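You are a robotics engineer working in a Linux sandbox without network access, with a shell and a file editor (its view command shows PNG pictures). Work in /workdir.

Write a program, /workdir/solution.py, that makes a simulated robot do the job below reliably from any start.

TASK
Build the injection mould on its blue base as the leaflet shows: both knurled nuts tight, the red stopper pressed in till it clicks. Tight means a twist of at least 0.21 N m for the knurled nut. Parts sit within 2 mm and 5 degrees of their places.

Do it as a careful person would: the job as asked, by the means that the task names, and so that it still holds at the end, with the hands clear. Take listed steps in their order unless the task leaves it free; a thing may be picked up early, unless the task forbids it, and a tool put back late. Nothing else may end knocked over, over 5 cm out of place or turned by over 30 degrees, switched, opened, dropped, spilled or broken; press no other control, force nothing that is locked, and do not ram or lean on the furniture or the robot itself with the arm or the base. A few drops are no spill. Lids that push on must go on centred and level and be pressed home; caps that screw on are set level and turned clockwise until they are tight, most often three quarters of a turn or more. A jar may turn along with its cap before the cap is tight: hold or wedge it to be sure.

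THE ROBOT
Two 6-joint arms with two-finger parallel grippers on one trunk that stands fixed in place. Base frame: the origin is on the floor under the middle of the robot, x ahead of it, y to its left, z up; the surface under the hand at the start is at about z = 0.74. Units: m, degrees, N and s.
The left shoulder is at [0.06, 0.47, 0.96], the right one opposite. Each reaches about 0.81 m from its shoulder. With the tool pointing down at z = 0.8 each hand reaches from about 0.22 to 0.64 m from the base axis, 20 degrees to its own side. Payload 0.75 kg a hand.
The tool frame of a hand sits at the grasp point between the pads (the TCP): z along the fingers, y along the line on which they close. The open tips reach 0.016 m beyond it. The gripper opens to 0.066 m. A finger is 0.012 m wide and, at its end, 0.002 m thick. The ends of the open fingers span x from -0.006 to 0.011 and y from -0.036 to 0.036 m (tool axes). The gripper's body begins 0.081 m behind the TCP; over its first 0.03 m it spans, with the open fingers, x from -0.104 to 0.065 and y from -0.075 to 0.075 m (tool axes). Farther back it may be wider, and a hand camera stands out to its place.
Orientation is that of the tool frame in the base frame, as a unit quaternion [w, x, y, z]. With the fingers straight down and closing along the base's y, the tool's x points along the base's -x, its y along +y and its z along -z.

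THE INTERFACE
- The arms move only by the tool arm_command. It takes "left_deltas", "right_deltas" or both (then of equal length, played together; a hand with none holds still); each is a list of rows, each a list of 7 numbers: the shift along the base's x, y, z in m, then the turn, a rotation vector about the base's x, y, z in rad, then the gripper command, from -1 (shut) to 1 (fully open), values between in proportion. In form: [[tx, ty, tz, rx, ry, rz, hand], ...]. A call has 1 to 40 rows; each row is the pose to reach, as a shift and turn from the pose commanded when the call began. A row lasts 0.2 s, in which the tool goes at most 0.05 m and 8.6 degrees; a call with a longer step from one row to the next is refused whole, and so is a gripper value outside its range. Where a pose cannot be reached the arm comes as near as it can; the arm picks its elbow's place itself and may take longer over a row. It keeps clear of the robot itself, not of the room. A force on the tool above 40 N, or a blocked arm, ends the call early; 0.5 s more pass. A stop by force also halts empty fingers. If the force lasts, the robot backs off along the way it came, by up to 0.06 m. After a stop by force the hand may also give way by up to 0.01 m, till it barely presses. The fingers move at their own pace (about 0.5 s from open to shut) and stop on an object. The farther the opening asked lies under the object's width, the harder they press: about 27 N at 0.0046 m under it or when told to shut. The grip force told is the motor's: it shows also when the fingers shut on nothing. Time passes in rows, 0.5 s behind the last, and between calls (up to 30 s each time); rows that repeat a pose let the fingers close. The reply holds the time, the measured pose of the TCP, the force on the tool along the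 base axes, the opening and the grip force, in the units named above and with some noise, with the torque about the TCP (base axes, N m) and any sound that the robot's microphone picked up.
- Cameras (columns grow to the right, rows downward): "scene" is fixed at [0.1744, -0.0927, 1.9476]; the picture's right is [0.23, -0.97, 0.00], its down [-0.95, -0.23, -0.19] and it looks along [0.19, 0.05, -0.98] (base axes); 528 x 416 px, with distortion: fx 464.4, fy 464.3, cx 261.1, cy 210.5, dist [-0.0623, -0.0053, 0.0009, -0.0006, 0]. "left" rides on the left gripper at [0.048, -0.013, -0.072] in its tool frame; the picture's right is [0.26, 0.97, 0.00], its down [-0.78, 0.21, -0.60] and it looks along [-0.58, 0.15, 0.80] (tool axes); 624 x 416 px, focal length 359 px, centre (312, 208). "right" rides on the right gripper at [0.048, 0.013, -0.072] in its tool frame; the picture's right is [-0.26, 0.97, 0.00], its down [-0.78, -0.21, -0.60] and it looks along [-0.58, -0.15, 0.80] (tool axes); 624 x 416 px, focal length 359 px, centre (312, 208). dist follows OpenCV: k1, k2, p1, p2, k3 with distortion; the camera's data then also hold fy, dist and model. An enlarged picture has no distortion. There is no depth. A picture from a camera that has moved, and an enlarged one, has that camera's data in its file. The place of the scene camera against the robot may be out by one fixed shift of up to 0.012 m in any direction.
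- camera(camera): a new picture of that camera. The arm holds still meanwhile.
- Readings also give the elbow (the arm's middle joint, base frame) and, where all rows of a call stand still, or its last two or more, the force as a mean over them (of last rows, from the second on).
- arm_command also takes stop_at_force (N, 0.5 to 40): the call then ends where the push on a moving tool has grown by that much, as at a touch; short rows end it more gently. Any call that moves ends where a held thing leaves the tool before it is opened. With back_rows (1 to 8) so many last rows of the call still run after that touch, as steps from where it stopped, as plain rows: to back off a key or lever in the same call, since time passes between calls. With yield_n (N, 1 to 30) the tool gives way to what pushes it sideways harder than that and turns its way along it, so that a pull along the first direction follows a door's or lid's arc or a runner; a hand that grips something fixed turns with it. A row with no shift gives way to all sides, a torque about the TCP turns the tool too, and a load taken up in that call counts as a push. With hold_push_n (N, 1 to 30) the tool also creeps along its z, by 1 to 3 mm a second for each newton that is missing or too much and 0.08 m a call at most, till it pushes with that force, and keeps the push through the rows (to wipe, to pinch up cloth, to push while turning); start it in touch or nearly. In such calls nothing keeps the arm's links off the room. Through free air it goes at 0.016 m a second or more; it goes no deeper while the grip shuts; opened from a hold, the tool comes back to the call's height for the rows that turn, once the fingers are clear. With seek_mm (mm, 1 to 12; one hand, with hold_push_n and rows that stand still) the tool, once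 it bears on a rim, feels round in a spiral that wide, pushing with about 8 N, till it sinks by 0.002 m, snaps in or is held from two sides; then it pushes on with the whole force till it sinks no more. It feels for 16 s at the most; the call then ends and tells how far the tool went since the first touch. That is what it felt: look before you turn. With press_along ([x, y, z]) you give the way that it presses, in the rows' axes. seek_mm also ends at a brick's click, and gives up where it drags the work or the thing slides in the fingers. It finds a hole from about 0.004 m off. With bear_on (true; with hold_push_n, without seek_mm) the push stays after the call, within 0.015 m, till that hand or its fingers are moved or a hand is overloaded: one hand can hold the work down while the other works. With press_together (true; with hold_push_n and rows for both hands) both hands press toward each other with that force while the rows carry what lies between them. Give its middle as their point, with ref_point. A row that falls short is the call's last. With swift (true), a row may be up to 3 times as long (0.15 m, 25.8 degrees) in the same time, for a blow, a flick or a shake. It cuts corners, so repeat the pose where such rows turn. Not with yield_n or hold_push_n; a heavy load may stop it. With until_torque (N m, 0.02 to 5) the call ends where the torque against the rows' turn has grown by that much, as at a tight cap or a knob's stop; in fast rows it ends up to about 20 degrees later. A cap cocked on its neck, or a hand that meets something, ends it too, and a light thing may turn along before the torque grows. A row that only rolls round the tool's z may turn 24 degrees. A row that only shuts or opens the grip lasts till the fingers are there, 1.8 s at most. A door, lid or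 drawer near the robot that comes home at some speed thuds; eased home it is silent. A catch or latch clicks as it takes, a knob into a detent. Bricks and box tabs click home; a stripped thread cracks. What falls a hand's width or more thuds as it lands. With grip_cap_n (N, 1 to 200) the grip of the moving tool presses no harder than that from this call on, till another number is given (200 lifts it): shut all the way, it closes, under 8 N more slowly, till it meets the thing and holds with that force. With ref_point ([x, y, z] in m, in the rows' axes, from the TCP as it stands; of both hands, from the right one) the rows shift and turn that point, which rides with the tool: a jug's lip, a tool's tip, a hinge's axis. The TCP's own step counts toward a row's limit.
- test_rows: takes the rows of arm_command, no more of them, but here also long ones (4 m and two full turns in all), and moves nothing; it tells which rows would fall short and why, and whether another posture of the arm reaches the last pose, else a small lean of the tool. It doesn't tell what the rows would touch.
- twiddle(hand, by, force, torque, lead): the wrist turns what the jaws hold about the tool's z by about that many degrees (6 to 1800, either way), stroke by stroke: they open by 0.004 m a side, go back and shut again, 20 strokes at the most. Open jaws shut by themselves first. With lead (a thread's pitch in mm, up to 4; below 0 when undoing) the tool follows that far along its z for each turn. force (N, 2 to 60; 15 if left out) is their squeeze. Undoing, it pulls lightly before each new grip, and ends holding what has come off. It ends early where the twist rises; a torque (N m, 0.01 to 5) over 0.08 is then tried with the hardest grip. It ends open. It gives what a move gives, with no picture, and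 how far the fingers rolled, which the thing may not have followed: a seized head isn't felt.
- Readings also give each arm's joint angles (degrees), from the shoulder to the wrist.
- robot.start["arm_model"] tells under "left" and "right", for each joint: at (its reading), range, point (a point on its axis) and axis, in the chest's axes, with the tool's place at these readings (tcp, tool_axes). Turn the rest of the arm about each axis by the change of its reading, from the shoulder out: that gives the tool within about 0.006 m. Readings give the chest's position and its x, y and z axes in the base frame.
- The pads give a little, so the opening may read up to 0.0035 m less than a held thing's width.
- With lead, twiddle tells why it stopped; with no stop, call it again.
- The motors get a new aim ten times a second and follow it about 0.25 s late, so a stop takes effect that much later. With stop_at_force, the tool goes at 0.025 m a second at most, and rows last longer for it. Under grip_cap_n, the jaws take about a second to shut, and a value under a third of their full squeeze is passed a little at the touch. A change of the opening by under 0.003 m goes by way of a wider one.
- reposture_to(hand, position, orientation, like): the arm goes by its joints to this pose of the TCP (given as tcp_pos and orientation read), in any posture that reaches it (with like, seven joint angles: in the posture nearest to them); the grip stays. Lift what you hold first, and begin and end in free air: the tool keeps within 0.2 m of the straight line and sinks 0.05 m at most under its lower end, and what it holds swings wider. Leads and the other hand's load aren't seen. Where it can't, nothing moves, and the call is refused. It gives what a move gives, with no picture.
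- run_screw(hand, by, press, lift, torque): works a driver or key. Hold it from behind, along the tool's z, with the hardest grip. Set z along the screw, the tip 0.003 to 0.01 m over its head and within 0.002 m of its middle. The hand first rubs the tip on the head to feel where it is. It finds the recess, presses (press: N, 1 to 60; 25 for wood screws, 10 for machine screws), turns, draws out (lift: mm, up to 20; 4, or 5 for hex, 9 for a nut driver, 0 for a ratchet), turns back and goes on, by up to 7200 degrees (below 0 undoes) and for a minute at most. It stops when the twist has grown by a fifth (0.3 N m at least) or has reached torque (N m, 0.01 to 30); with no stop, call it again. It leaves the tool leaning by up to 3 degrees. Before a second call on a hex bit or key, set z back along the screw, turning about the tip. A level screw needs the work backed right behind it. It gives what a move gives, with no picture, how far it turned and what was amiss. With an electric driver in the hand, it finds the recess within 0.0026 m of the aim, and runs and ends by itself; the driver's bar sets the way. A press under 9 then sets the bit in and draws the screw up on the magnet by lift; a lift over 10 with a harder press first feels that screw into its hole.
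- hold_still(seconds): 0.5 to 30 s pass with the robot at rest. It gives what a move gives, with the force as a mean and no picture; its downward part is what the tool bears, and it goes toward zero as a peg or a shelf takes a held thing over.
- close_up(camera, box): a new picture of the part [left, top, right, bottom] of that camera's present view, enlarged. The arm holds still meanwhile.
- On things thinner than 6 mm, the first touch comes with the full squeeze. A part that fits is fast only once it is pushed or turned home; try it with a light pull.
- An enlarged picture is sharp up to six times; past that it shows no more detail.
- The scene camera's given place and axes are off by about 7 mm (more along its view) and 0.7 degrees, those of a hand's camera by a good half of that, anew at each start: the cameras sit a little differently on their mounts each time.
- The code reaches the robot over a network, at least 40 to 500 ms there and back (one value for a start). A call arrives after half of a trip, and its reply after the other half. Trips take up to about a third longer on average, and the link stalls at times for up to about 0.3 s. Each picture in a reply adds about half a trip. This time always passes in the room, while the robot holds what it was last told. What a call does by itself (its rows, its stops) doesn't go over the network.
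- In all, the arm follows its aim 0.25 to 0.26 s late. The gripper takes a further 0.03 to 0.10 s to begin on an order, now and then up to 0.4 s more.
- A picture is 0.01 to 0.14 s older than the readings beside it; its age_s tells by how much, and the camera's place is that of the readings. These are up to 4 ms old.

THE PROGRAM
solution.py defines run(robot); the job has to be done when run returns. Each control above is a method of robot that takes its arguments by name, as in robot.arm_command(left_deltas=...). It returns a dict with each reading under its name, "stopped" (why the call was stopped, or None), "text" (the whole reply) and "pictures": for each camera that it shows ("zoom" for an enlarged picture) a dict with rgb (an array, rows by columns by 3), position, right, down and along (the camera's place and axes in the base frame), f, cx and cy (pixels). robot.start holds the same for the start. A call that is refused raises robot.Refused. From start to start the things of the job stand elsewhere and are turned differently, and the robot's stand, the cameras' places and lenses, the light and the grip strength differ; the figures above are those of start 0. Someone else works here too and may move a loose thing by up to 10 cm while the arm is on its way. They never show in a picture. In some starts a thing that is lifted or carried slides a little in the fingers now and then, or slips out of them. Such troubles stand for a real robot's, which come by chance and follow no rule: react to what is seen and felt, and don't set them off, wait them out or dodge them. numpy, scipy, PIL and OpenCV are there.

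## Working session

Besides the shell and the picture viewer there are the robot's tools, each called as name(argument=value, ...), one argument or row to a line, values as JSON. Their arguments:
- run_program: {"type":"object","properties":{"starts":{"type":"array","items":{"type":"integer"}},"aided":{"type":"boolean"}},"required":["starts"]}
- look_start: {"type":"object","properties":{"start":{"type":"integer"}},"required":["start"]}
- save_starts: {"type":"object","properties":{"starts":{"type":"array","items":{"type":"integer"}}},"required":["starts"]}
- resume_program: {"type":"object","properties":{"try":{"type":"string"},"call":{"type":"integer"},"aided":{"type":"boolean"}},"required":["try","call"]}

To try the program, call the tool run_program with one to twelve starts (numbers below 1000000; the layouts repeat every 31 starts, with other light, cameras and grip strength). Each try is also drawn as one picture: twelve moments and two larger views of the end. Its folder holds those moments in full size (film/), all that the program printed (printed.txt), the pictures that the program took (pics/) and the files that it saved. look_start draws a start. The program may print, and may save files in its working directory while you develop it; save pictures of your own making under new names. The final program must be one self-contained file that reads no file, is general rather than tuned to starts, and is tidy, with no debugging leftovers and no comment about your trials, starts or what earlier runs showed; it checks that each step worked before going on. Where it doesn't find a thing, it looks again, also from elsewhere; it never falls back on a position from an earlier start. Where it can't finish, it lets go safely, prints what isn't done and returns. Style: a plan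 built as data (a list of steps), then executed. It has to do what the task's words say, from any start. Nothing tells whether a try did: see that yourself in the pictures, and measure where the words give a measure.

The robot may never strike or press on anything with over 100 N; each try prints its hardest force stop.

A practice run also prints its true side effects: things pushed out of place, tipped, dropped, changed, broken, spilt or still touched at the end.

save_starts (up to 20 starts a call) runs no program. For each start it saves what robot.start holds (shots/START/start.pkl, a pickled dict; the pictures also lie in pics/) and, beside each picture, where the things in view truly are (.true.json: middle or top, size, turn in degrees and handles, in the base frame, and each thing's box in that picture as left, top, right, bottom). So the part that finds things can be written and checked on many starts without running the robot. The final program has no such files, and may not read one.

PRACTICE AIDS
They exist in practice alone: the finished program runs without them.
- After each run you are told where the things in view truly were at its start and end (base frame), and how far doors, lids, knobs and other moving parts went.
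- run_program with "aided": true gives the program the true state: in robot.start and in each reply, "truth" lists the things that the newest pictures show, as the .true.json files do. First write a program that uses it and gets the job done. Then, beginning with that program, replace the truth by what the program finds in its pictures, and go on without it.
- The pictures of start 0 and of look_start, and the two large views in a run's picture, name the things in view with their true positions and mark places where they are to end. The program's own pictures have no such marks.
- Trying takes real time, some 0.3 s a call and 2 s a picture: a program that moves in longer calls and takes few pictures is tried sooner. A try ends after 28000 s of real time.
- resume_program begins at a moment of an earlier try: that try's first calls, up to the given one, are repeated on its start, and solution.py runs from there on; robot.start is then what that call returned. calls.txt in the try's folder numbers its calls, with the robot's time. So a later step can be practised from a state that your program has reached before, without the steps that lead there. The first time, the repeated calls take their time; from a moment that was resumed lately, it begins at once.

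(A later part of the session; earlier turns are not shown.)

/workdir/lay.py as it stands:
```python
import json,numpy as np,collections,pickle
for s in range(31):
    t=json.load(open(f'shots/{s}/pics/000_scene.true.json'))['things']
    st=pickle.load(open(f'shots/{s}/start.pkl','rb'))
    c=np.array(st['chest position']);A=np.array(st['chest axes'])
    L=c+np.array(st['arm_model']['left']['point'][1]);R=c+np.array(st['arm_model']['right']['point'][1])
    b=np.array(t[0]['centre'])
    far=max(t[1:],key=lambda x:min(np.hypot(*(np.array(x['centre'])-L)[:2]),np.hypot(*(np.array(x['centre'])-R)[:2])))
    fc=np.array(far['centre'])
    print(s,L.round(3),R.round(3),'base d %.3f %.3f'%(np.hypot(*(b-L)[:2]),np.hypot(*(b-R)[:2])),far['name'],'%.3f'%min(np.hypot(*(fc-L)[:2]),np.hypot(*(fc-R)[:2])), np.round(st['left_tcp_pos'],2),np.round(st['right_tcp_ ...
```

```bash
cd /workdir && cat src/n_build.py src/z_main.py dev/rec.py dev/lay.py dev/n.sh
```

```text
# ---------------------------------------------------------------- building

# How far to the side of its aim a part is tried, time after time, where it does not go in.
HOPS = [radius * MM * towards(2.4 * count) for count, radius in enumerate((0, 0, 0, 0.8, 0.8, 0.8, 0, 1.5, 1.5, 1.5, 1.5, 1.5))]
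STROKE = 160 * DEG  # the wrist turns a nut from this far back to this far ahead
TWIST = 0.36        # N m at the motor; what its friction leaves of that is well over the 0.21 N m that make a nut tight


class Fitting:
    """A held part on its way down to its seat. Heights are those of its underside over the table, in mm."""

    def __init__(self, scene, arm, seat, frame):
        self.scene, self.arm, self.seat, self.frame = scene, arm, seat, frame
        self.short = round(gap(frame, scene.standing() @ seat.frame)[2] / MM)  # how far over its seat it is let go
        self.bias = 0.0

    def at(self, height, aside=0 * X):
        return shift(Z * (height + self.bias - self.seat.z) * MM + aside) @ self.seat.kind.like(self.scene.target(self.seat), self.frame)

    @property
    def off(self):
        return gap(self.arm.carried, self.at(0))[:3] / MM

    @property
    def height(self):
        return self.off[2]

    def gauge(self, height, aside):
        """Touches down beside the seat on a face of known height, so as to read heights without bias."""
        self.arm.bring(self.at(height + 4, aside), 0.4)
        self.arm.bring(self.at(height - 4, aside), 0.08)
        note("   gauge", self.off)
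        self.bias = np.clip(self.height - height, -2.5, 2.5) * (self.height < height + 3.5)


class Fitter(Handler):
    """Fits the parts into the mould."""

    def next_move(self, part, seat):
        """The part's next move toward a seat, by way of other places if need be, and whether it is the last."""
        relief = self.scene.relief(part)
        stations = [Station(part.frame[None], 0.03, 0)] + seat.stations(self.scene.standing())
        goals = range(1, len(stations))
        move = (route(self.arms, part.kind, stations, goals, relief)
                or route(self.arms, part.kind, stations + free_stations(part.kind, self.scene.bench.frame, relief), goals, relief))
        return move, move is not None and move.target in goals

    def fetch(self, seat):
        """Gets a part one move nearer to a seat; gives its fitting once the hand holds it right over the seat."""
        scene, kind = self.scene, seat.kind
        self.need(kind)
        parts = sorted((part for part in scene.loose if part.kind is kind), key=lambda part: norm(gap(part.frame, scene.target(seat))[:3]))
        for part in parts:
            move, last = self.next_move(part, seat)
            if move:
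                self.pick(part, move)
                return self.line_up(Fitting(scene, move.arm, seat, move.frame)) if last else self.put_down(move.arm, move.frame)
        if not any(self.free_part(part) for part in parts):
            scene.lose(parts[0])
            raise Trouble(f"the {kind.name} cannot be grasped where it lies")

    def line_up(self, job):
        """Takes the held part over its seat, and looks at the grip and the mould on the way."""
        scene, arm, seat, planned = self.scene, job.arm, job.seat, job.arm.grip
        if norm(job.off[:2]) < 4 and job.height < seat.gates[0] - 3:
            self.check_grip(arm)
            return Fitting(scene, arm, seat, seat.kind.like(job.frame, arm.carried))
        self.travel(arm, self.vantage(arm, job.at(seat.gates[0] + 22) @ inv(arm.grip), scene.target(seat)[:3, 3]))
        self.check_grip(arm)
        self.sight_mould(arm)
        if norm(gap(arm.grip, planned) * [1, 1, 1, 0.04, 0.04, 0.04]) > 3 * MM:
            frame = cheapest_pose(arm, seat.stations(scene.standing()), scene.relief())
            if frame is None:
                raise Trouble(f"the {seat.kind.name} lies badly in the fingers")
            job = Fitting(scene, arm, seat, frame)
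        if norm(job.off[:2]) > 8 or norm(gap(arm.carried, job.frame)[3:]) > 10 * DEG:
            self.travel(arm, job.at(seat.gates[0] + 10) @ inv(arm.grip))
        return job

    def look_again(self, arm):
        self.check_grip(arm)
        self.sight_mould(arm, slightly=True)

    def sink(self, job, aim, enough, speed):
        """Lowers the part toward a height. Until it gets low enough, lifts it a little and tries again."""
        arm = job.arm
        for count, aside in enumerate(HOPS):
            arm.bring(job.at(aim, aside), speed)
            note("   sunk", aim, job.off, "OK" if job.height < enough else "BLOCKED")
            if job.height < enough:
                return
            arm.bring(job.at(job.height + 6, HOPS[(count + 1) % len(HOPS)]), 0.2)
            if count % 3 == 0:
                self.look_again(arm)
        if job.seat.mates in (PIN, CAVITY):
            self.scene.unseat(job.seat.mates)
        raise Trouble(f"the {arm.held.name} does not go in")

    def lower(self, job):
        """Takes the part down through each gate in turn, and on to its seat."""
        rest = job.seat.z + job.short
        floor, aim = rest if job.short else rest - 3, None
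        for gate in job.seat.gates:
            if job.height > gate + 8:
                job.arm.bring(job.at(gate + 5), 0.4)
            if job.height > gate - 3.5:
                aim = max(gate - 7, floor)
                self.sink(job, aim, max(gate - 3.5, rest + 2), 0.08)
        if aim != floor or job.height > rest + 2.5:
            self.sink(job, floor, rest + (3.5 if job.short else 2.5), 0.25)

    def verify(self, arm, seat, part, play=3 * MM):
        """Looks whether a part that has been let go sits in its seat, and counts it to the mould if so."""
        scene, kind, start = self.scene, seat.kind, arm.tool
        back = unit((start @ arm.sight.mount)[:3, 2] * [-1, -1, 0])
        for aside in (0.03 * back + 0.02 * Z if kind.plate else None, 0.02 * back + 0.02 * np.cross(Z, back) + 0.025 * Z):
            if aside is not None:
                self.travel(arm, self.clear_of_things(arm, shift(aside) @ start))
            view = self.sight_mould(arm, [(kind.shape, part.frame)])
            home = kind.like(scene.base @ seat.frame, part.frame)
            screens, prior = [(scene.mould(), scene.base)], stiffness(1, 1, 1.5, 2, 2, 2)
            fits = [locate(kind.shape, shift(Z * lift * MM) @ home, view, prior, 0.003, screens, 1) for lift in (0, 4, 9)]
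            found = max(fits, key=lambda f: f.score + 0.04 * (f is fits[0]))
            off = gap(inv(scene.base) @ found.frame, inv(scene.base) @ home)
            note("  seated", kind.name, found.score, off / np.repeat([MM, DEG], 3), view=view.frame, items=[(kind.name, found.frame)])
            astray = norm(off[:2]) + abs(off[5]) * 0.4 * kind.size[0] * kind.plate
            if found.score > 0.35 and astray < play and off[2] < 3 * MM and norm(off[3:5]) < (3 if kind.plate else 6) * DEG:
                return scene.seat(part, seat, off * [1, 1, 0, 0, 0, not kind.round])
        if found.score > 0.45:
            part.frame, part.fresh = found.frame, True
        else:
            scene.lose(part)
        raise Trouble(f"the {kind.name} does not sit right")

    def let_go(self, job, **limits):
        self.verify(job.arm, job.seat, self.release(job.arm, job.at(job.seat.z)), **limits)

    def put_in(self, seat):
        if job := self.fetch(seat):
            self.lower(job)
            self.let_go(job)

    def stand_in_recess(self, seat):
        """The recess is so shallow that the hand first feels for the height of its rim."""
        if job := self.fetch(seat):
            job.gauge(seat.gates[0], 0.009 * self.scene.standing()[:3, 1])
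            self.lower(job)
            self.let_go(job)

    def lay_centred(self, seat):
        """Nothing guides this plate well, so the hand centres it just over its seat and lets it go there."""
        if job := self.fetch(seat):
            self.lower(job)
            hover = job.height + 3
            job.arm.bring(job.at(hover), 0.2)
            self.look_again(job.arm)
            job.arm.settle(job.at(hover) @ inv(job.arm.grip), 0.4 * MM, 0.058)
            note("   hover", job.off)
            self.let_go(job, play=1.2 * MM)

    def screw_on(self, seat):
        """Sets a nut over its stud, where it rests on the thread, and turns it down until it is tight."""
        if job := self.fetch(seat):
            arm, stud = job.arm, seat.gates[0]
            if job.height > stud - 3:
                arm.bring(job.at(stud + 5), 0.4)
                self.sink(job, stud - 7, stud - 3.5, 0.08)
                arm.bring(job.at(stud - 10), 0.12)
            nut = self.open_hand(arm, job.at(seat.z))
            tight = any(self.stroke(arm, nut.frame[:3, 3]) for _ in range(12))
            self.withdraw(arm, nut)
            if not tight:
                raise Trouble("the nut does not get tight")
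            self.verify(arm, seat, nut)

    def stroke(self, arm, middle):
        """Turns the nut there clockwise by one stroke of the wrist; tells whether it withstood the full twist."""
        arm.set_jaws(arm.girth + PLAY)
        arm.settle(pose(hand_turn(heading(-arm.tool[:3, 0])), middle + TIP[2] * Z), MM)
        arm.moor()
        arm.roll(-STROKE, 22 * DEG)
        arm.set_jaws(0)
        if not arm.roll(STROKE, 10 * DEG, until_torque=0.15):
            return False
        while arm.q[5] < STROKE - 10 * DEG and not arm.roll(min(arm.q[5] + 70 * DEG, STROKE), 2 * DEG, until_torque=TWIST - 0.06):
            pass
        return arm.twist(TWIST)

    def press_in(self, seat):
        """Puts the stopper's stem into its hole and bears on it ever harder until it is heard to click."""
        if job := self.fetch(seat):
            arm, rim, forces = job.arm, seat.gates[0], [6, 9, 12, 16, 20, 26]
            arm.bring(job.at(rim + 5), 0.4)
            arm.heard = ""
            self.sink(job, rim - 6, rim - 2.5, 0.08)
            while not ("snap" in arm.heard or "click" in arm.heard):
                if not forces:
                    raise Trouble("the stopper does not click")
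                arm.bear_down(forces.pop(0))
                note("   pressed", job.off)
            arm.follow([arm.q])
            self.scene.seat(self.release(arm, job.at(seat.z)), seat)


# ---------------------------------------------------------------- the plan

Step = namedtuple("Step", "words act is_done")
TRIES = 14  # how often a step is taken up at most, counting each move that only brings a part nearer


def fitting(words, skill, *seat):
    seat = Seat(*seat)
    return Step(words, functools.partial(skill, seat=seat), lambda scene: seat in scene.fitted)


PLAN = [
    Step("find the trays and the parts", Fitter.take_stock, bool),
    Step("draw the base within easy reach", Fitter.draw_base, lambda scene: scene.placed),
    fitting("put the first spacer block on its pillar", Fitter.put_in, SPACER, -58, 18, (126, 107, 27)),
    fitting("put the second spacer block on its pillar", Fitter.put_in, SPACER, 58, 18, (126, 107, 27)),
    fitting("put the ejector plate on the guide pins", Fitter.put_in, EJECTOR, 0, 18, (60,)),
    fitting("stand the first ejector pin on its head", Fitter.stand_in_recess, PIN, -17, 24, (28,), EJECTOR),
    fitting("stand the second ejector pin on its head", Fitter.stand_in_recess, PIN, 17, 24, (28,), EJECTOR),
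    fitting("put the retainer plate over the pins", Fitter.put_in, RETAINER, 0, 28, (87, 60), PIN),
    fitting("put the first return spring on its guide pin", Fitter.put_in, SPRING, -34, 37.8, (61,)),
    fitting("put the second return spring on its guide pin", Fitter.put_in, SPRING, 34, 37.8, (61,)),
    fitting("put the core plate on the pillars", Fitter.put_in, CORE, 0, 60.8, (126, 107, 87)),
    fitting("put the first core insert into its pocket", Fitter.put_in, INSERT, -17, 68.8, (87, 77), CORE),
    fitting("put the second core insert into its pocket", Fitter.put_in, INSERT, 17, 68.8, (87, 77), CORE),
    fitting("lay the cavity plate on the core plate", Fitter.lay_centred, CAVITY, 0, 76.8, (126, 87)),
    fitting("put the first guide bush on its pillar", Fitter.put_in, BUSH, -58, 76.8, (126, 107, 97), CAVITY),
    fitting("put the second guide bush on its pillar", Fitter.put_in, BUSH, 58, 76.8, (126, 107, 97), CAVITY),
    fitting("put the top plate on the bushes", Fitter.put_in, TOP, 0, 96.8, (126, 108), BUSH),
    fitting("screw the first knurled nut tight", Fitter.screw_on, NUT, -58, 108.8, (126,)),
    fitting("screw the second knurled nut tight", Fitter.screw_on, NUT, 58, 108.8, (126,)),
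    fitting("put the sprue bush into the top plate", Fitter.put_in, SPRUE, 0, 89.8, (109, 97), TOP),
    fitting("put the locating ring round the sprue bush", Fitter.put_in, RING, 0, 108.8, (122,), SPRUE),
    fitting("press the stopper in till it clicks", Fitter.press_in, STOPPER, 0, 114.6, (122,), SPRUE),
]


def open_steps(fitter):
    return [step for step in PLAN if fitter.scene is None or not step.is_done(fitter.scene)]


def attempt(act, fitter):
    """Tells whether an act went through without trouble."""
    try:
        act(fitter)
    except (Trouble, fitter.robot.Refused, np.linalg.LinAlgError) as trouble:
        print("Trouble:", trouble)
        note("TROUBLE", repr(trouble))
        return False
    return True


def run(robot):
    fitter, tries = Fitter(robot), Counter()
    while (steps := open_steps(fitter)) and tries[steps[0]] < TRIES:
        tries[steps[0]] += 1
        note("STEP", steps[0].words, tries[steps[0]], state=_dump(fitter))
        if not attempt(steps[0].act, fitter) and fitter.scene:
            any(attempt(Fitter.recover, fitter) for _ in range(3))
    note("END", state=_dump(fitter))
    for _ in range(3):
        if fitter.scene is None or attempt(Fitter.recover, fitter) and attempt(Fitter.park, fitter):
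            break
    print("\n".join("Not done: " + step.words for step in steps) or "The mould is built.")


import pickle as _pickle, time as _time, traceback as _tb
class _Rec:
    def __init__(s,robot):
        s._r=robot;s.start=robot.start;s.Refused=robot.Refused;s.log=[('start',{},s._strip(robot.start))];s.t=0
    def _strip(s,r):
        r={k:v for k,v in r.items()}
        r['pictures']={c:{k:v for k,v in p.items() if k!='rgb'} for c,p in r.get('pictures',{}).items()};return r
    def __getattr__(s,n):
        def f(**kw):
            try: r=getattr(s._r,n)(**kw)
            except s._r.Refused as e:
                s.log.append((n,kw,str(e)));raise
            s.log.append((n,kw,s._strip(r)));s.t=r.get('time_s',s.t)
            if r.get('pictures'): _S['pics']+=1
            if r.get('truth'): _S['truth']=r['truth']
            return r
        return f
_S={'pics':0,'notes':[],'lines':[]}
def note(*a,**kw):
    txt=' '.join(np.array2string(x,precision=2,suppress_small=True,max_line_width=300) if isinstance(x,np.ndarray) else '%.2f'%x if isinstance(x,float) else str(x) for x in a)
    r=_S.get('rec')
    _S['lines'].append('%6.1f c%d p%d %s'%(r.t,len(r.log)-1,_S['pics'],txt) if r else txt)
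    if _S.get('echo'): print(_S['lines'][-1])
    if kw: _S['notes'].append((len(r.log)-1 if r else 0,_S['pics'],txt,kw))
_run=run
def run(robot):
    r=_S['rec']=_Rec(robot);t=_time.time();c=_time.process_time()
    try: _run(r)
    except Exception: print(_tb.format_exc()[-900:]);note(_tb.format_exc())
    finally:
        note('real %.0f s cpu %.0f s'%(_time.time()-t,_time.process_time()-c))
        _pickle.dump((r.log,_S['notes']),open('log.pkl','wb'));open('notes.txt','w').write('\n'.join(_S['lines'])+'\n')
def _dump(f):
    s=f.scene;P=lambda L:[(p.kind.name,p.frame,p.fresh) for p in L]
    if s is None: return None
    T=_S.get('truth') or [];b=[t for t in T if t['name']=='mould base']
    if len(s.fitted)>_S.get('n',0):
        for t in T:
            if b and t['name']==list(s.fitted)[-1].kind.name and norm(np.subtract(t['centre'],b[0]['centre'])[:2])<.1: note('  TRUE',t['name'],(np.subtract(t['centre'],b[0]['centre'])@s.standing()[:3,:3])[:2]/MM,(np.array(t['foot_top_z'])-.74)/MM,t['tilt'],t['yaw']-b[0]['yaw'])
    _S['n']=len(s.fitted)
    return _pickle.dumps(dict(arms=[(a.linkage.errors,a.sight.mount,a.sight.backdrop[0],a.adrift,a.opening,a.aim,a.q,a.width) for a in f.arms],bench=(s.bench.frame,s.bench.trays.hulls,s.bench.trays.rods,s.bench.pins),leaflet=s.fixtures[1][1],base=s.base,placed=s.placed,fitted=[(k.kind.name,k.x,v) for k,v in s.fitted.items()],loose=P(s.loose),missing=P(s.missing)))
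def _seats(): return [s.act.keywords['seat'] for s in PLAN if hasattr(s.act,'keywords')]


_L={0: [[[0.519, -0.026]], [[0.59, 0.198]]], 1: [[[0.518, -0.015]], [[0.595, 0.2]]], 2: [[[0.566, -0.035]], [[0.624, 0.171]]], 3: [[[0.514, -0.025]], [[0.595, 0.2]]], 4: [[[0.538, -0.133]], [[0.645, 0.1]]], 5: [[[0.484, -0.08]], [[0.595, 0.15]]], 6: [[[0.501, -0.068]], [[0.595, 0.15]]], 7: [[[0.526, -0.138]], [[0.595, 0.1]]], 8: [[[0.511, -0.036]], [[0.555, 0.177]]], 9: [[[0.547, -0.04]], [[0.645, 0.2]]], 10: [[[0.561, 0.035]], [[0.645, 0.25]]], 11: [[[0.521, -0.013]], [[0.595, 0.2]]], 12: [[[0.5, -0.007]], [[0.595, 0.2]]], 13: [[[0.519, -0.031]], [[0.595, 0.2]]], 14: [[[0.507, 0.059]], [[0.595, 0.3]]], 15: [[[0.435, 0.015]], [[0.545, 0.25]]], 16: [[[0.551, 0.035]], [[0.618, 0.297]]], 17: [[[0.438, -0.136]], [[0.545, 0.1]]], 18: [[[0.552, 0.025]], [[0.645, 0.25]]], 19: [[[0.55, -0.066]], [[0.645, 0.15]]], 20: [[[0.568, -0.082]], [[0.645, 0.15]]], 21: [[[0.461, 0.006]], [[0.545, 0.25]]], 22: [[[0.487, -0.028]], [[0.595, 0.2]]], 23: [[[0.443, -0.082]], [[0.545, 0.15]]], 24: [[[0.508, 0.088]], [[0.595, 0.3]]], 25: [[[0.486, -0.057]], [[0.595, 0.15]]], 26: [[[0.547, 0.014]], [[0.645, 0.25]]], 27: [[[0.523, 0.015]], [[0.645, 0.25]]], 28: [[[0.566, 0.091]], [[0.645, 0.3]]], 29: [[[0.494, 0.067]], [[0.595, 0.3]]], 30: [[[0.565, 0.023]], [[0.645, 0.25]]]}
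def _layout(robot):
    T=robot.start['truth']
    return min(_L,key=lambda s:sum(norm(np.subtract(t['centre'][:2],c[0])) for n,c in zip(('mould base','core plate'),_L[s]) for t in T if t['name']==n and c)+.01*(not all(_L[s])))
def _try(f,act,n=5):
    for _ in range(n):
        try:
            r=act()
            if r: return r
        except Trouble as t:
            note('TROUBLE',str(t));attempt(Fitter.recover,f)
    raise Trouble('gave up')
#!/bin/bash
# n.sh RUN_START [grep -v pattern]
d=/workdir/runs/${1/_/_start}; cat $d/printed.txt | tail -5; grep -v -E "${2:-follow|found|calibration}" $d/notes.txt | tr -s ' ' | sed 's/\[ /[/g; s/ \]/]/g' | cut -c1-170
```

View /workdir/runs/017_start22/film.png

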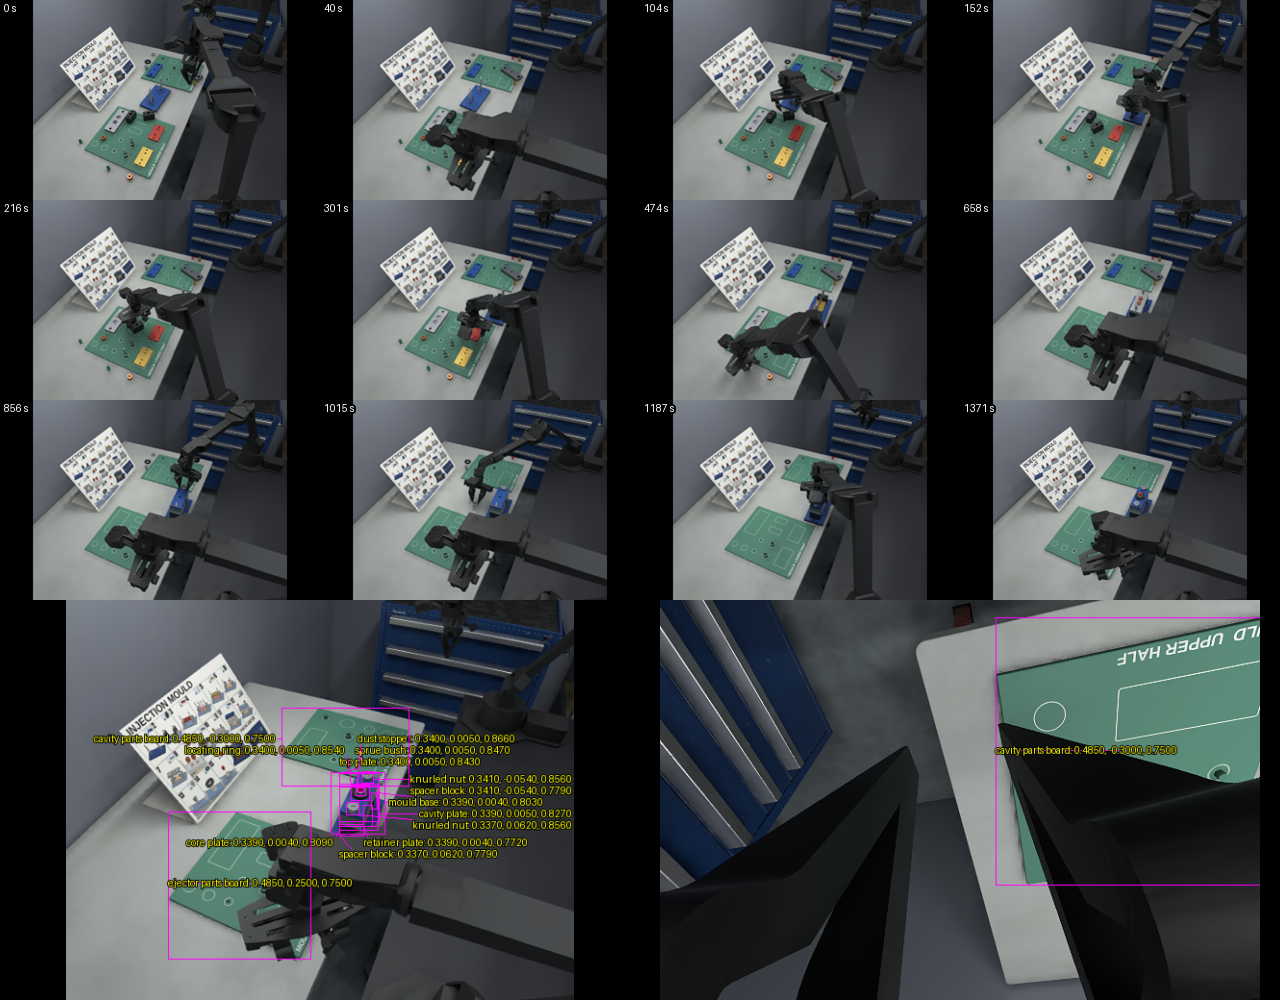

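```bash
cd /workdir && dev/n.sh 017_22 'follow|found|calibration|roll|vantage' | cut -c1-130
```

```text
Trouble: the spacer block is not where it was
Trouble: the arm was stopped: stopped in row 8 (left hand): the held thing left the tool; the commanded pose is now the measured o
Trouble: the knurled nut is not where it was
The mould is built.
 0.0 c0 p0 STEP find the trays and the parts 1
 76.7 c40 p18 STEP draw the base within easy reach 1
 76.7 c40 p18 site [341.16 6.89 803.9] from [489.52 -25.35 803.87]
 103.8 c42 p19 confirm spacer block 0.77 [-0.31 -0.33 -0.16 0.14 0.21 -0.02]
 106.3 c43 p19 settled 1.00 [-0.06 0.63 0.1 -0.04 -0.2 -0.19]
 110.5 c45 p19 gripped spacer block 55.80 of 55.90 27.20
 113.7 c47 p20 grip spacer block 0.77 [-0.33 0.07 -1.44 0.04 -0.19 -0.1]
 122.3 c52 p21 confirm spacer block 0.78 [-0.95 0.21 -0.67 0.11 0.22 0.25]
 122.3 c52 p21 STEP draw the base within easy reach 2
 122.3 c52 p21 site [341.16 6.89 803.9] from [489.52 -25.35 803.87]
 122.3 c52 p21 hold 1.71 [-0.42 -0. -0.91 0.06 0. -0.]
 122.3 c52 p21 hold 1.51 [0.21 -0.37 -0.91 -0.06 0. -0.]
 122.3 c52 p21 hold 1.71 [-0.42 -0. -0.91 0.06 0. -0.]
 122.3 c52 p21 hold 1.51 [0.21 -0.37 -0.91 -0.06 0. -0.]
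 133.8 c55 p22 mould 0.66 128.34 [-0.82 -0.85 0.02 0.29 0.14 0.09]
 143.8 c59 p23 mould 0.67 192.38 [0.97 0.39 0.17 -0.4 0.34 -0.42]
 152.3 c62 p23 lags [-4.04 2.08 -0.] [-8.48 2.82 0.] [8.6, -9.4, -5.6] [8.4, 7.9, -6.3]
 154.0 c63 p23 lags [0.22 1.11 -0.] [-3.76 2.13 0.] [7.0, -9.3, -5.8] [8.9, 7.2, -7.7]
 155.6 c64 p23 lags [1.81 1.02 -0.] [-0.78 2.07 0.] [5.9, -9.1, -6.5] [8.5, 5.1, -6.5]
 164.2 c70 p24 mould 0.67 190.81 [0.12 -1.35 -1.38 -0.52 0.13 1.75]
 164.2 c70 p24 STEP put the first spacer block on its pillar 1
 177.2 c74 p25 confirm spacer block 0.22 [-4.75 4.13 0.57 0.03 -0.3 5.12]
 177.2 c74 p25 TROUBLE Trouble('the spacer block is not where it was')
 184.8 c78 p27 STEP put the first spacer block on its pillar 2
 189.2 c80 p28 confirm spacer block 0.80 [0.37 -0.14 0.48 -0.13 -0.13 -0.04]
 191.8 c81 p28 settled 1.00 [-0.06 0.53 0.38 0.1 -0.04 -0.01]
 195.3 c83 p28 gripped spacer block 55.80 of 55.90 26.60
 197.8 c84 p28 TROUBLE Trouble('the arm was stopped: stopped in row 8 (left hand): the held thing left the tool; the commanded pos
 208.2 c90 p30 STEP put the first spacer block on its pillar 3
 213.2 c92 p31 confirm spacer block 0.80 [0.98 -0.18 0.14 -0.23 0.06 -0.02]
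 215.8 c93 p31 settled 1.00 [0.72 -0.29 0.38 -0.08 0.16 -0.05]
 219.7 c95 p31 gripped spacer block 55.80 of 55.90 26.70
 225.7 c97 p32 grip spacer block 0.78 [1.12 0.1 4.11 -0.08 1.38 0.07]
 225.7 c98 p33 mould 0.72 10.20 [-0.27 1.09 -0.26 0.01 0.07 -0.14]
 231.8 c100 p33 sunk 119 [1.29 -0.18 118.78] OK
 236.4 c102 p33 sunk 100 [0.17 0.05 100.85] OK
 242.2 c104 p33 sunk 20 [-0.12 1. 17.79] OK
 244.0 c105 p33 sunk 15 [0.24 0.03 16.6] OK
 247.4 c108 p34 mould 0.70 64.94 [-0.31 0.05 -0.77 0.11 0.06 0.49]
 247.4 c108 p34 seated spacer block 0.84 [-0.15 0.21 -0.5 0.5 -0.51 -0.56]
 247.4 c108 p34 TRUE spacer block [-58.03 0.53] [18. 61.] 0 0.00
 247.4 c108 p34 STEP put the second spacer block on its pillar 1
 252.9 c110 p35 confirm spacer block 0.80 [-0.03 0.16 -0.45 -0.17 0.5 0.]
 255.4 c111 p35 settled 1.00 [0.97 0.22 0.59 -0.07 -0.05 -0.11]
 259.5 c113 p35 gripped spacer block 55.80 of 55.90 27.60
 264.7 c115 p36 grip spacer block 0.72 [-0.57 0.05 -0.57 0.13 -0.09 0.07]
 264.7 c116 p37 mould 0.70 83.51 [-0.52 1. -2.19 0.07 0.01 0.06]
 272.8 c119 p37 sunk 119 [-0.2 0.21 118.17] OK
 277.2 c121 p37 sunk 100 [0.14 -0.33 100.35] OK
 283.0 c123 p37 sunk 20 [0.51 -1.48 21.27] OK
 284.8 c124 p37 sunk 15 [0.46 -1.42 19.02] OK
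 289.1 c127 p38 mould 0.73 229.39 [0.8 -2.01 -0.39 -0.09 0.02 0.04]
 289.1 c127 p38 seated spacer block 0.78 [-0.22 0.16 -0.32 -0.22 -0.27 0.14]
 289.1 c127 p38 TRUE spacer block [58.03 -0.62] [18. 61.] 0 0.00
 289.1 c127 p38 TRUE spacer block [-58.03 0.62] [18. 61.] 0 0.00
 289.1 c127 p38 STEP put the ejector plate on the guide pins 1
 298.8 c131 p39 confirm ejector plate 0.85 [1.45 -0.47 0.34 0.43 -0.45 0.05]
 301.3 c132 p39 settled 1.00 [-0.1 -0.26 0.49 -0.34 -0.23 -0.12]
 305.1 c134 p39 gripped ejector plate 49.70 of 49.90 27.20
 314.9 c137 p40 grip ejector plate 0.75 [0.15 0.04 0.21 -0.23 -0.05 -0.13]
 314.9 c138 p41 mould 0.67 155.72 [-0.29 1.02 -0.9 0.05 0.05 -0.04]
 325.5 c141 p41 sunk 53 [0.17 -0.07 51.81] OK
 328.1 c142 p41 sunk 21 [0.22 -0.02 21.58] OK
 334.7 c146 p42 mould 0.73 205.25 [0.36 -0.15 -0.64 -0.06 0.01 0.05]
 334.7 c146 p42 seated ejector plate 0.82 [-0.29 -0.2 -1.17 0.22 0.8 -0.56]
 334.7 c146 p42 TRUE ejector plate [0. 0.] [18. 28.] 0 180.00
 334.7 c146 p42 STEP stand the first ejector pin on its head 1
 341.3 c148 p43 confirm ejector pin 0.47 [1.69 -0.15 0.18 -0.11 0.15 -0.]
 343.8 c149 p43 settled 1.00 [0.27 0.93 -0.24 0.6 0.14 0.08]
 347.4 c151 p43 gripped ejector pin 4.80 of 6.00 26.60
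 353.6 c153 p44 grip ejector pin 0.70 [-0.21 0.07 0.19 0.1 -0.29 -0.01]
 353.6 c154 p45 mould 0.64 185.41 [-0.13 0.27 -0.69 0.02 0.02 0.14]
 363.4 c157 p45 gauge [-7.98 -0.89 27.21]
 366.0 c158 p45 sunk 21 [-2.98 -4.27 27.55] BLOCKED
 368.0 c160 p46 grip ejector pin 0.69 [0.23 -0.05 -0.18 0.18 0.73 -0.02]
 368.0 c161 p47 mould 0.66 91.84 [-0.15 0.37 -0.33 0.03 0.04 -0.08]
 371.9 c162 p47 sunk 21 [0.77 -0.3 24.19] OK
 376.5 c165 p48 mould 0.63 137.96 [-0.03 -0.3 -0.5 0.2 0.06 -0.01]
 376.5 c165 p48 seated ejector pin 0.62 [0.22 -0.04 0.01 -0.16 0.18 -0.]
 376.5 c165 p48 TRUE ejector pin [-15.98 0.74] [24. 87.] 0 -28.00
 376.5 c165 p48 STEP stand the second ejector pin on its head 1
 383.0 c167 p49 confirm ejector pin 0.48 [0.56 0.1 -0.04 -0.02 -0.01 0.]
 385.5 c168 p49 settled 1.00 [-1.3 0.66 -0.98 0.11 0.28 0.21]
 389.2 c170 p49 gripped ejector pin 4.80 of 6.00 27.20
 396.4 c172 p50 grip ejector pin 0.67 [-1.75 0.1 -0.74 0.1 -0.3 0.]
 396.4 c173 p51 mould 0.58 137.34 [0.3 -0.24 -0.65 0.09 -0.01 -0.11]
 402.3 c175 p51 gauge [-8.2 -0.6 26.85]
 404.9 c176 p51 sunk 21 [-3.12 -3.29 27.85] BLOCKED
 406.9 c178 p52 grip ejector pin 0.67 [0.21 -0.04 -0.08 0.18 0.69 -0.]
 406.9 c179 p53 mould 0.59 122.47 [-0.52 -0.02 -0.19 -0.02 0.06 0.03]
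 410.9 c180 p53 sunk 21 [0.65 -0.59 24.34] OK
 415.4 c183 p54 mould 0.65 155.46 [0.1 0.04 -0.91 0.18 -0.18 -0.13]
 415.4 c183 p54 seated ejector pin 0.66 [0.28 0.49 2.73 0.44 -0.27 0.]
 415.4 c183 p54 TRUE ejector pin [17.03 0.28] [24. 87.] 0 -44.00
 415.4 c183 p54 TRUE ejector pin [-15.99 0.68] [24. 87.] 0 -28.00
 415.4 c183 p54 STEP put the retainer plate over the pins 1
 422.1 c186 p55 confirm retainer plate 0.83 [2.71 -1.05 0.63 -0.55 -2.2 -0.1]
 424.6 c187 p55 settled 1.00 [-0.51 -0.52 -0.81 -0.02 0.31 0.18]
 428.3 c189 p55 gripped retainer plate 49.70 of 50.00 26.20
 434.6 c191 p56 grip retainer plate 0.84 [0.08 0.13 -0.27 -0. -0.04 0.44]
 434.6 c192 p57 mould 0.67 173.57 [0.18 0.07 -0.76 0.05 0.06 0.17]
 444.7 c195 p57 sunk 80 [0.25 -0.17 78.65] OK
 449.6 c197 p57 sunk 53 [0.2 -0.6 53.46] OK
 452.2 c198 p57 sunk 25 [0.38 -0.48 27.74] OK
 459.2 c202 p58 mould 0.69 251.47 [0.28 -0.52 -0.76 -0.09 -0.07 -0.04]
 459.2 c202 p58 seated retainer plate 0.88 [-0.14 -0.02 0.26 -0.01 0.23 0.63]
 459.2 c202 p58 TRUE retainer plate [0. 0.] [28. 37.] 0 1.00
 459.2 c202 p58 STEP put the first return spring on its guide pin 1
 468.0 c205 p59 confirm return spring 0.69 [1.99 -0.05 0.03 -0.15 0.07 0.01]
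 470.4 c206 p59 settled 1.00 [-0.79 0.59 -1.23 0.21 -0.2 0.02]
 473.6 c208 p59 gripped return spring 12.40 of 13.60 27.40
 481.7 c210 p60 grip return spring 0.51 [-0. 0.22 -0.31 0.43 -1. -0.04]
 481.7 c211 p61 mould 0.68 153.10 [-0.63 0.2 -0.56 -0.11 -0.05 0.36]
 487.5 c213 p61 sunk 54 [-0.14 0.17 53.26] OK
 489.7 c214 p61 sunk 34.80 [0.72 -0.77 36.86] OK
 494.1 c217 p62 mould 0.68 165.54 [-0.15 0.22 -0.68 0.01 -0.12 0.11]
 494.1 c217 p62 seated return spring 0.67 [-0.07 0.19 -0.72 0.46 -0.92 0.]
 494.1 c217 p62 TRUE return spring [-34.01 0.8] [37. 60.] 0 -72.00
 494.1 c217 p62 STEP put the second return spring on its guide pin 1
 506.7 c220 p63 confirm return spring 0.58 [0.08 0.05 0.37 0.11 0.19 -0.01]
 509.1 c221 p63 settled 1.00 [-0.46 -0.17 0.24 -0.22 -0.15 0.03]
 512.5 c223 p63 gripped return spring 12.90 of 13.60 27.00
 524.5 c226 p64 grip return spring 0.61 [0.43 0.13 -1.14 0.39 0.05 0.1]
 524.5 c227 p65 mould 0.70 291.05 [0.53 -0.44 -0.25 0.14 -0.25 -0.45]
 530.7 c229 p65 sunk 54 [0.42 -0.56 53.66] OK
 532.9 c230 p65 sunk 34.80 [-0.54 0.34 37.22] OK
 537.5 c233 p66 mould 0.69 344.85 [-0. 0.14 -0.63 0.02 -0.04 -0.03]
 537.5 c233 p66 seated return spring 0.71 [0.23 0.8 -0.67 -0.25 -0.4 0.]
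 537.5 c233 p66 TRUE return spring [34.06 0.48] [37. 60.] 0 -48.00
 537.5 c233 p66 TRUE return spring [-34.01 0.52] [37. 60.] 0 -72.00
 537.5 c233 p66 STEP put the core plate on the pillars 1
 543.3 c235 p67 confirm core plate 0.85 [0.42 -0.19 -0.29 0.38 0.14 0.17]
 545.8 c236 p67 settled 1.00 [-0.03 -0.01 -1.33 -0.13 -0.07 -0.02]
 551.4 c239 p67 gripped core plate 55.90 of 56.00 26.90
 555.9 c241 p68 grip core plate 0.83 [-0.24 0.01 0.27 -0.22 -0.25 -0.08]
 555.9 c242 p69 mould 0.68 34.29 [-0.89 2.05 -0.43 -0.04 -0.02 -0.07]
 563.9 c245 p69 sunk 119 [0.86 -0.41 118.32] OK
 568.3 c247 p69 sunk 100 [-0.19 -0.06 97.97] OK
 572.7 c249 p69 sunk 80 [0.17 -0.22 78.1] OK
 575.1 c250 p69 sunk 57.80 [0.26 -1.18 64.8] BLOCKED
 577.0 c252 p70 grip core plate 0.83 [1.08 -0.02 5.01 0.28 0.71 -0.09]
 577.0 c253 p71 mould 0.40 32.53 [0.04 -0.15 -0.2 0.01 0.03 0.22]
 580.2 c254 p71 sunk 57.80 [0.09 -0.9 59.84] OK
 586.3 c258 p72 mould 0.60 74.74 [0.89 -1.16 0.09 0.06 -0.09 -0.]
 586.3 c258 p72 seated core plate 0.77 [-0.82 -0.09 -0.52 0.06 0.03 -0.09]
 586.3 c258 p72 TRUE core plate [0. 0.] [61. 77.] 0 0.00
 586.3 c258 p72 STEP put the first core insert into its pocket 1
 592.7 c260 p73 confirm core insert 0.64 [0.48 0.25 -0.25 -0.07 0.27 0.01]
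 595.2 c261 p73 settled 1.00 [1.87 -0.08 2.07 0.04 -0.83 0.07]
 598.6 c263 p73 gripped core insert 20.50 of 22.00 26.70
 604.9 c265 p74 grip core insert 0.76 [0.22 0.02 -0.43 0.39 0.21 -0.04]
 604.9 c266 p75 mould 0.76 94.19 [-0.46 0.06 -0.29 -0.1 -0.02 0.1]
 610.8 c268 p75 sunk 80 [-0.15 0.45 77.76] OK
 613.3 c269 p75 sunk 70 [-0.18 0.36 69.03] OK
 614.9 c270 p75 sunk 65.80 [0.47 -0.54 67.93] OK
 618.8 c273 p76 mould 0.64 96.41 [0.13 -0.04 -0.35 -0.08 -0.14 -0.08]
 618.8 c273 p76 seated core insert 0.77 [-1.13 -0.07 -0.41 0.01 -0.38 0.]
 618.8 c273 p76 TRUE core insert [-18.03 -0.15] [69. 87.] 0 36.00
 618.8 c273 p76 STEP put the second core insert into its pocket 1
 625.0 c275 p77 confirm core insert 0.75 [3. 0.24 0.1 0.03 -0.41 0.]
 627.4 c276 p77 settled 1.00 [-0.3 0.53 -0.61 0.17 -0.01 -0.03]
 630.6 c278 p77 gripped core insert 21.00 of 22.00 27.20
 638.1 c280 p78 grip core insert 0.75 [-0.39 0.05 -0.17 0.05 -0.4 0.]
 638.1 c281 p79 mould 0.68 72.46 [0.2 -0.19 -0.67 0.21 -0.07 -0.16]
 643.8 c283 p79 sunk 80 [-0.05 0.14 80.05] OK
 646.5 c284 p79 sunk 70 [-0.14 0.38 70.03] OK
 648.1 c285 p79 sunk 65.80 [-0.27 0.37 68.39] OK
 652.0 c288 p80 mould 0.58 90.66 [0.11 -0.01 -1.16 0.35 0. 0.]
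 652.0 c288 p80 seated core insert 0.82 [-0.41 0.25 0.11 -0.2 -0.16 0.]
 652.0 c288 p80 TRUE core insert [17.03 0.24] [69. 87.] 0 49.00
 652.0 c288 p80 TRUE core insert [-17.03 -0.24] [69. 87.] 0 36.00
 652.0 c288 p80 STEP lay the cavity plate on the core plate 1
 662.0 c291 p81 confirm cavity plate 0.76 [-1.43 -1.59 -1.8 0.28 0.22 -0.07]
 664.5 c292 p81 settled 1.00 [-0.93 -0.62 -0.9 -0.13 0.3 0.16]
 668.5 c294 p81 gripped cavity plate 55.90 of 56.00 26.80
 675.1 c296 p82 grip cavity plate 0.75 [0.52 0.06 0.29 -0.36 -0.06 0.15]
 675.1 c297 p83 mould 0.62 50.58 [0.96 1.85 0.91 0.3 -0.15 -0.17]
 683.3 c300 p83 sunk 119 [-0.14 0.88 118.35] OK
 688.2 c302 p83 sunk 80 [-0.7 0.03 78.09] OK
 689.8 c303 p83 sunk 73.80 [-0.39 0.68 77.41] OK
 691.5 c305 p84 grip cavity plate 0.81 [0.05 0.02 -0.05 -0.08 -0.02 0.02]
 691.5 c306 p85 mould 0.75 23.87 [-0.36 0.14 -0.04 -0. -0.05 0.13]
 693.8 c307 p85 settled 1.00 [-0.24 -0.22 -2.75 -0.22 0.04 -0.1]
 693.8 c307 p85 hover [-0.26 -0.25 77.67]
 699.3 c311 p86 mould 0.64 51.85 [-0.71 -2.75 -0.87 0.04 -0.07 -0.05]
 699.3 c311 p86 seated cavity plate 0.77 [1.06 0.29 0. -0.11 0.18 -0.03]
 699.3 c311 p86 TRUE cavity plate [1. -0.04] [77. 97.] 0 0.00
 699.3 c311 p86 STEP put the first guide bush on its pillar 1
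 705.7 c313 p87 confirm guide bush 0.63 [-1.58 -1.9 0.4 -0.39 -0.04 -0.11]
 708.2 c314 p87 settled 1.00 [-1.21 -1.52 -1.79 -0.45 0.28 0.03]
 711.5 c316 p87 gripped guide bush 16.90 of 17.60 26.70
 716.8 c318 p88 grip guide bush 0.73 [0.87 0.3 0.32 0.21 0.21 0.]
 716.8 c319 p89 mould 0.66 167.78 [0.59 0.58 -0.88 0.27 -0.17 0.19]
 722.6 c321 p89 sunk 119 [1.18 0.31 119.05] OK
 727.0 c323 p89 sunk 100 [0.35 -0.41 98.62] OK
 729.5 c324 p89 sunk 90 [0.01 -0.63 90.54] OK
 731.7 c325 p89 sunk 73.80 [-0.2 -1.32 78.94] OK
 735.2 c328 p90 mould 0.54 141.21 [-0.26 -1.01 0.12 0.1 0.03 0.26]
 735.2 c328 p90 seated guide bush 0.58 [0.75 0.37 -0.67 -0.59 1.28 0.]
 735.2 c328 p90 TRUE guide bush [-58.08 -0.04] [77. 108.] 0 -76.00
 735.2 c328 p90 STEP put the second guide bush on its pillar 1
 742.8 c330 p91 confirm guide bush 0.68 [-3.18 -0.09 0.19 0.26 0.29 0.06]
 745.3 c331 p91 settled 1.00 [0.57 0.23 -0.46 0.08 -0.04 -0.13]
 748.6 c333 p91 gripped guide bush 16.80 of 17.60 26.70
 755.7 c335 p92 grip guide bush 0.75 [1.08 0.33 0.21 -0.06 -0.29 0.02]
 755.7 c336 p93 mould 0.68 117.21 [0.36 0.15 -0.26 -0.05 -0.32 0.45]
 763.8 c339 p93 sunk 119 [0.38 0.47 119.36] OK
 768.5 c341 p93 sunk 100 [0.83 -0.22 99.65] OK
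 771.1 c342 p93 sunk 90 [0.56 -0.36 90.23] OK
 773.3 c343 p93 sunk 73.80 [0.27 -0.48 77.82] OK
 776.8 c346 p94 mould 0.59 43.25 [-0.08 -0.02 -0.64 -0.2 -0.09 0.11]
 776.8 c346 p94 seated guide bush 0.70 [0.04 0.47 1.36 -0.48 -0.67 0.]
 776.8 c346 p94 TRUE guide bush [58.01 -1.52] [77. 108.] 0 154.00
 776.8 c346 p94 TRUE guide bush [-57.08 0.46] [77. 108.] 0 -76.00
 776.8 c346 p94 STEP put the top plate on the bushes 1
 783.1 c348 p95 confirm top plate 0.84 [-0.42 -0.14 -0.54 -0.2 -0.04 -0.17]
 785.6 c349 p95 settled 1.00 [-0.96 0.41 -2.26 0.45 0.36 -0.31]
 789.3 c351 p95 gripped top plate 55.80 of 56.00 27.00
 794.6 c353 p96 grip top plate 0.80 [-0.28 0.02 -0.27 0.58 -0.31 0.02]
 794.6 c354 p97 mould 0.58 68.87 [1.23 1.76 0.23 0.19 -0.3 -0.71]
 802.7 c357 p97 sunk 119 [-0.43 0.38 117.89] OK
 807.2 c359 p97 sunk 101 [-0.08 -0.18 99.37] OK
 809.0 c360 p97 sunk 93.80 [0.36 1.09 96.7] OK
 814.5 c364 p98 mould 0.70 36.71 [-1.65 -1.25 -0.26 -0.09 -0.03 -0.15]
 814.5 c364 p98 seated top plate 0.84 [1.9 -0.68 -1.76 0.09 -0.36 0.3]
 814.5 c364 p98 TRUE top plate [0.95 -1.04] [97. 109.] 0 0.00
 814.5 c364 p98 STEP screw the first knurled nut tight 1
 819.5 c366 p99 confirm knurled nut 0.55 [-1.57 -0.56 -0.49 0.24 0.17 -0.09]
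 822.1 c367 p99 settled 1.00 [-0.08 0.27 0.04 -0.03 -0.32 0.31]
 825.5 c369 p99 gripped knurled nut 25.90 of 27.80 26.60
 831.4 c371 p100 grip knurled nut 0.64 [0.62 0.11 0.08 0.04 -0.15 0.]
 831.4 c372 p101 mould 0.56 178.79 [0.56 -0.14 -1.01 0.09 -0.08 0.2]
 837.2 c374 p101 sunk 119 [-0.27 0.26 118.37] OK
 841.9 c377 p101 settled 1.00 [0.31 0.49 -0.01 0.08 -0.3 -0.02]
 857.9 c382 p101 settled 1.00 [0.15 -0.75 -0.73 -0.24 -0.42 0.13]
 876.1 c387 p101 settled 1.00 [0.6 -0.39 -1.4 -0.31 0.09 -0.05]
 893.7 c392 p101 settled 1.00 [0.05 -0.6 -0.26 -0.47 0.18 0.05]
 910.5 c397 p101 settled 1.00 [-0.63 -0.52 1.27 -0.86 -0.7 -0.07]
 930.5 c404 p101 settled 1.09 [-1.03 0.15 1.74 -1.12 -1.09 0.02]
 948.7 c409 p101 settled 1.00 [0.38 0.04 1.3 -0.23 -0.08 0.18]
 976.4 c419 p102 mould 0.75 48.44 [-0.42 -2.22 -2.66 0.03 0.1 -0.52]
 976.4 c419 p102 seated knurled nut 0.71 [0.16 -0.2 -0.69 0.25 0.43 0.]
 976.4 c419 p102 STEP screw the second knurled nut tight 1
 986.5 c422 p103 confirm knurled nut 0.24 [-1.1 -1.27 0.14 -0.02 0.05 -0.03]
 986.5 c422 p103 TROUBLE Trouble('the knurled nut is not where it was')
 997.3 c426 p105 STEP screw the second knurled nut tight 2
1001.9 c428 p106 confirm knurled nut 0.56 [0.49 -1.15 0.69 0.17 -0.22 0.05]
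1004.4 c429 p106 settled 1.00 [-1.34 1.27 -1.92 -0.13 0.38 0.28]
1007.6 c431 p106 gripped knurled nut 26.90 of 27.80 26.80
1014.7 c433 p107 grip knurled nut 0.65 [0.71 0.16 -0.12 -0.44 0.07 0.25]
1022.3 c438 p108 confirm knurled nut 0.61 [0.21 1.31 0.02 0.08 -0.14 0.01]
1022.3 c438 p108 STEP screw the second knurled nut tight 3
1034.3 c441 p109 confirm knurled nut 0.56 [-0.06 1.79 0.25 0.05 0.23 0.03]
1036.9 c442 p109 settled 1.00 [0.14 0.36 -1.37 -0.14 -0.25 0.07]
1040.1 c444 p109 gripped knurled nut 26.90 of 27.80 27.30
1045.2 c446 p110 grip knurled nut 0.66 [-0.02 -0.03 -0.11 -0.11 -0.23 0.]
1045.2 c447 p111 mould 0.61 127.57 [-0.4 1.99 -1.06 0.44 0.01 0.06]
1050.6 c449 p111 sunk 119 [0.27 0.96 117.13] OK
1056.4 c453 p111 settled 1.05 [0.44 0.27 1.03 0.01 0.04 -0.07]
1076.5 c461 p111 settled 1.14 [1.07 0.35 -0.83 -0.43 -0.16 -0.02]
1094.0 c466 p111 settled 1.00 [-0.39 0.13 -0.08 -0.15 0.37 -0.02]
1129.2 c482 p111 settled 1.51 [0.55 -0.87 -2.15 -0.84 0.13 -0.31]
1162.7 c497 p111 settled 1.46 [-0.24 0.88 -2.42 -0.2 0.37 -0.37]
1183.1 c504 p111 settled 1.09 [0.25 -0.53 -1.72 -0.32 -0.09 -0.45]
1203.4 c510 p111 settled 1.05 [0.33 -0.65 -2.05 -0.45 -0.08 -0.38]
1232.0 c520 p112 mould 0.54 216.34 [1.31 -1.61 -0.67 0.17 -0.25 0.14]
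1232.0 c520 p112 seated knurled nut 0.79 [0.99 1.33 -3.37 -1.22 0.09 -0.01]
1232.0 c520 p112 STEP put the sprue bush into the top plate 1
1243.3 c523 p113 confirm sprue bush 0.60 [0.57 -0.71 0.5 0.17 0.18 0.01]
1245.8 c524 p113 settled 1.00 [-1.66 0.04 -0.82 -0.52 0.54 0.14]
1249.0 c526 p113 gripped sprue bush 23.00 of 24.00 26.80
1255.6 c528 p114 grip sprue bush 0.67 [-0.01 0.15 -0.48 -0.36 0.03 0.17]
1255.6 c529 p115 mould 0.63 176.50 [0.06 2.86 -1.11 0.15 0.09 0.22]
1263.8 c532 p115 sunk 102 [2.47 3.83 109.65] BLOCKED
1265.8 c534 p116 grip sprue bush 0.71 [0.06 0. -0.05 0.01 0.17 -0.01]
1265.8 c535 p117 mould 0.63 107.36 [-0.38 -0.45 -0.6 0.01 0.05 0.11]
1269.7 c536 p117 sunk 102 [2.63 4.12 110.19] BLOCKED
1274.7 c538 p117 sunk 102 [2.2 2.97 109.5] BLOCKED
1279.3 c540 p117 sunk 102 [0.95 1.68 101.88] OK
1282.1 c541 p117 sunk 90 [0.69 0.85 92.73] OK
1283.9 c542 p117 sunk 86.80 [0.69 0.99 92.66] BLOCKED
1285.8 c544 p118 grip sprue bush 0.61 [0.54 0.02 -0.41 -0.01 3.44 0.01]
1285.8 c545 p119 mould 0.60 135.34 [0.08 0.28 0.05 0.03 0.02 0.03]
1289.0 c546 p119 sunk 86.80 [-0.08 -0.13 92.17] OK
1292.2 c549 p120 mould 0.66 94.55 [-0.76 -2.72 -1.27 0.19 0.84 -0.19]
1292.2 c549 p120 seated sprue bush 0.76 [3.21 -0.34 1.61 -1.01 0.45 0.]
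1294.5 c551 p121 mould 0.58 90.16 [0.24 0.73 -0.95 0.19 0.69 -0.15]
1294.5 c551 p121 seated sprue bush 0.69 [1.9 -0.01 2.28 -1.19 -0.39 0.]
1294.5 c551 p121 TRUE sprue bush [0.95 -1.04] [91. 123.] 0 90.00
1294.5 c551 p121 STEP put the locating ring round the sprue bush 1
1300.0 c553 p122 confirm locating ring 0.69 [0.47 -0.51 0.42 0.13 -0.12 -0.]
1302.6 c554 p122 settled 1.00 [-0.36 1.55 0.23 0.09 0.29 -0.26]
1306.3 c556 p122 gripped locating ring 41.30 of 44.00 27.50
1312.7 c558 p123 grip locating ring 0.75 [0.31 0.07 0.08 0.25 0.05 -0.11]
1312.7 c559 p124 mould 0.61 123.73 [0.7 2.25 -1.62 0.16 0.44 0.37]
1318.5 c561 p124 sunk 115 [1.1 1.14 122.17] BLOCKED
1320.4 c563 p125 grip locating ring 0.71 [0.16 0.01 -0.04 -0.61 3.15 0.32]
1320.4 c564 p126 mould 0.53 130.50 [-0.48 -0.14 -0.09 0. -0.06 0.04]
1324.5 c565 p126 sunk 115 [0.84 1.36 123.] BLOCKED
1329.2 c567 p126 sunk 115 [0.77 0.35 115.3] OK
1331.2 c568 p126 sunk 105.80 [0.89 0.1 109.95] OK
1334.4 c571 p127 mould 0.51 116.00 [-0.49 -0.41 -1.15 0.08 0.79 -0.28]
1334.4 c571 p127 seated locating ring 0.79 [1.91 -0.68 0.19 -0.86 0.3 0.]
1334.4 c571 p127 STEP press the stopper in till it clicks 1
1340.5 c573 p128 confirm dust stopper 0.57 [-2.27 -0.25 -0.77 0.04 -0.21 0.05]
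1342.9 c574 p128 settled 1.00 [0.12 0.72 1.17 0.03 0.22 -0.18]
1346.6 c576 p128 gripped dust stopper 14.60 of 15.60 26.80
1353.2 c578 p129 grip dust stopper 0.48 [0.07 0.2 0.34 -0.5 1.1 0.01]
1353.2 c579 p130 mould 0.62 161.65 [-0.1 -1.31 -0.9 0.15 -0. -0.21]
1359.3 c581 p130 sunk 116 [0.83 1.07 117.19] OK
1361.3 c582 p130 pressed [0.59 -0.16 115.48]
1366.0 c585 p130 END
1371.1 c586 p130 real 3395 s cpu 62 s
```

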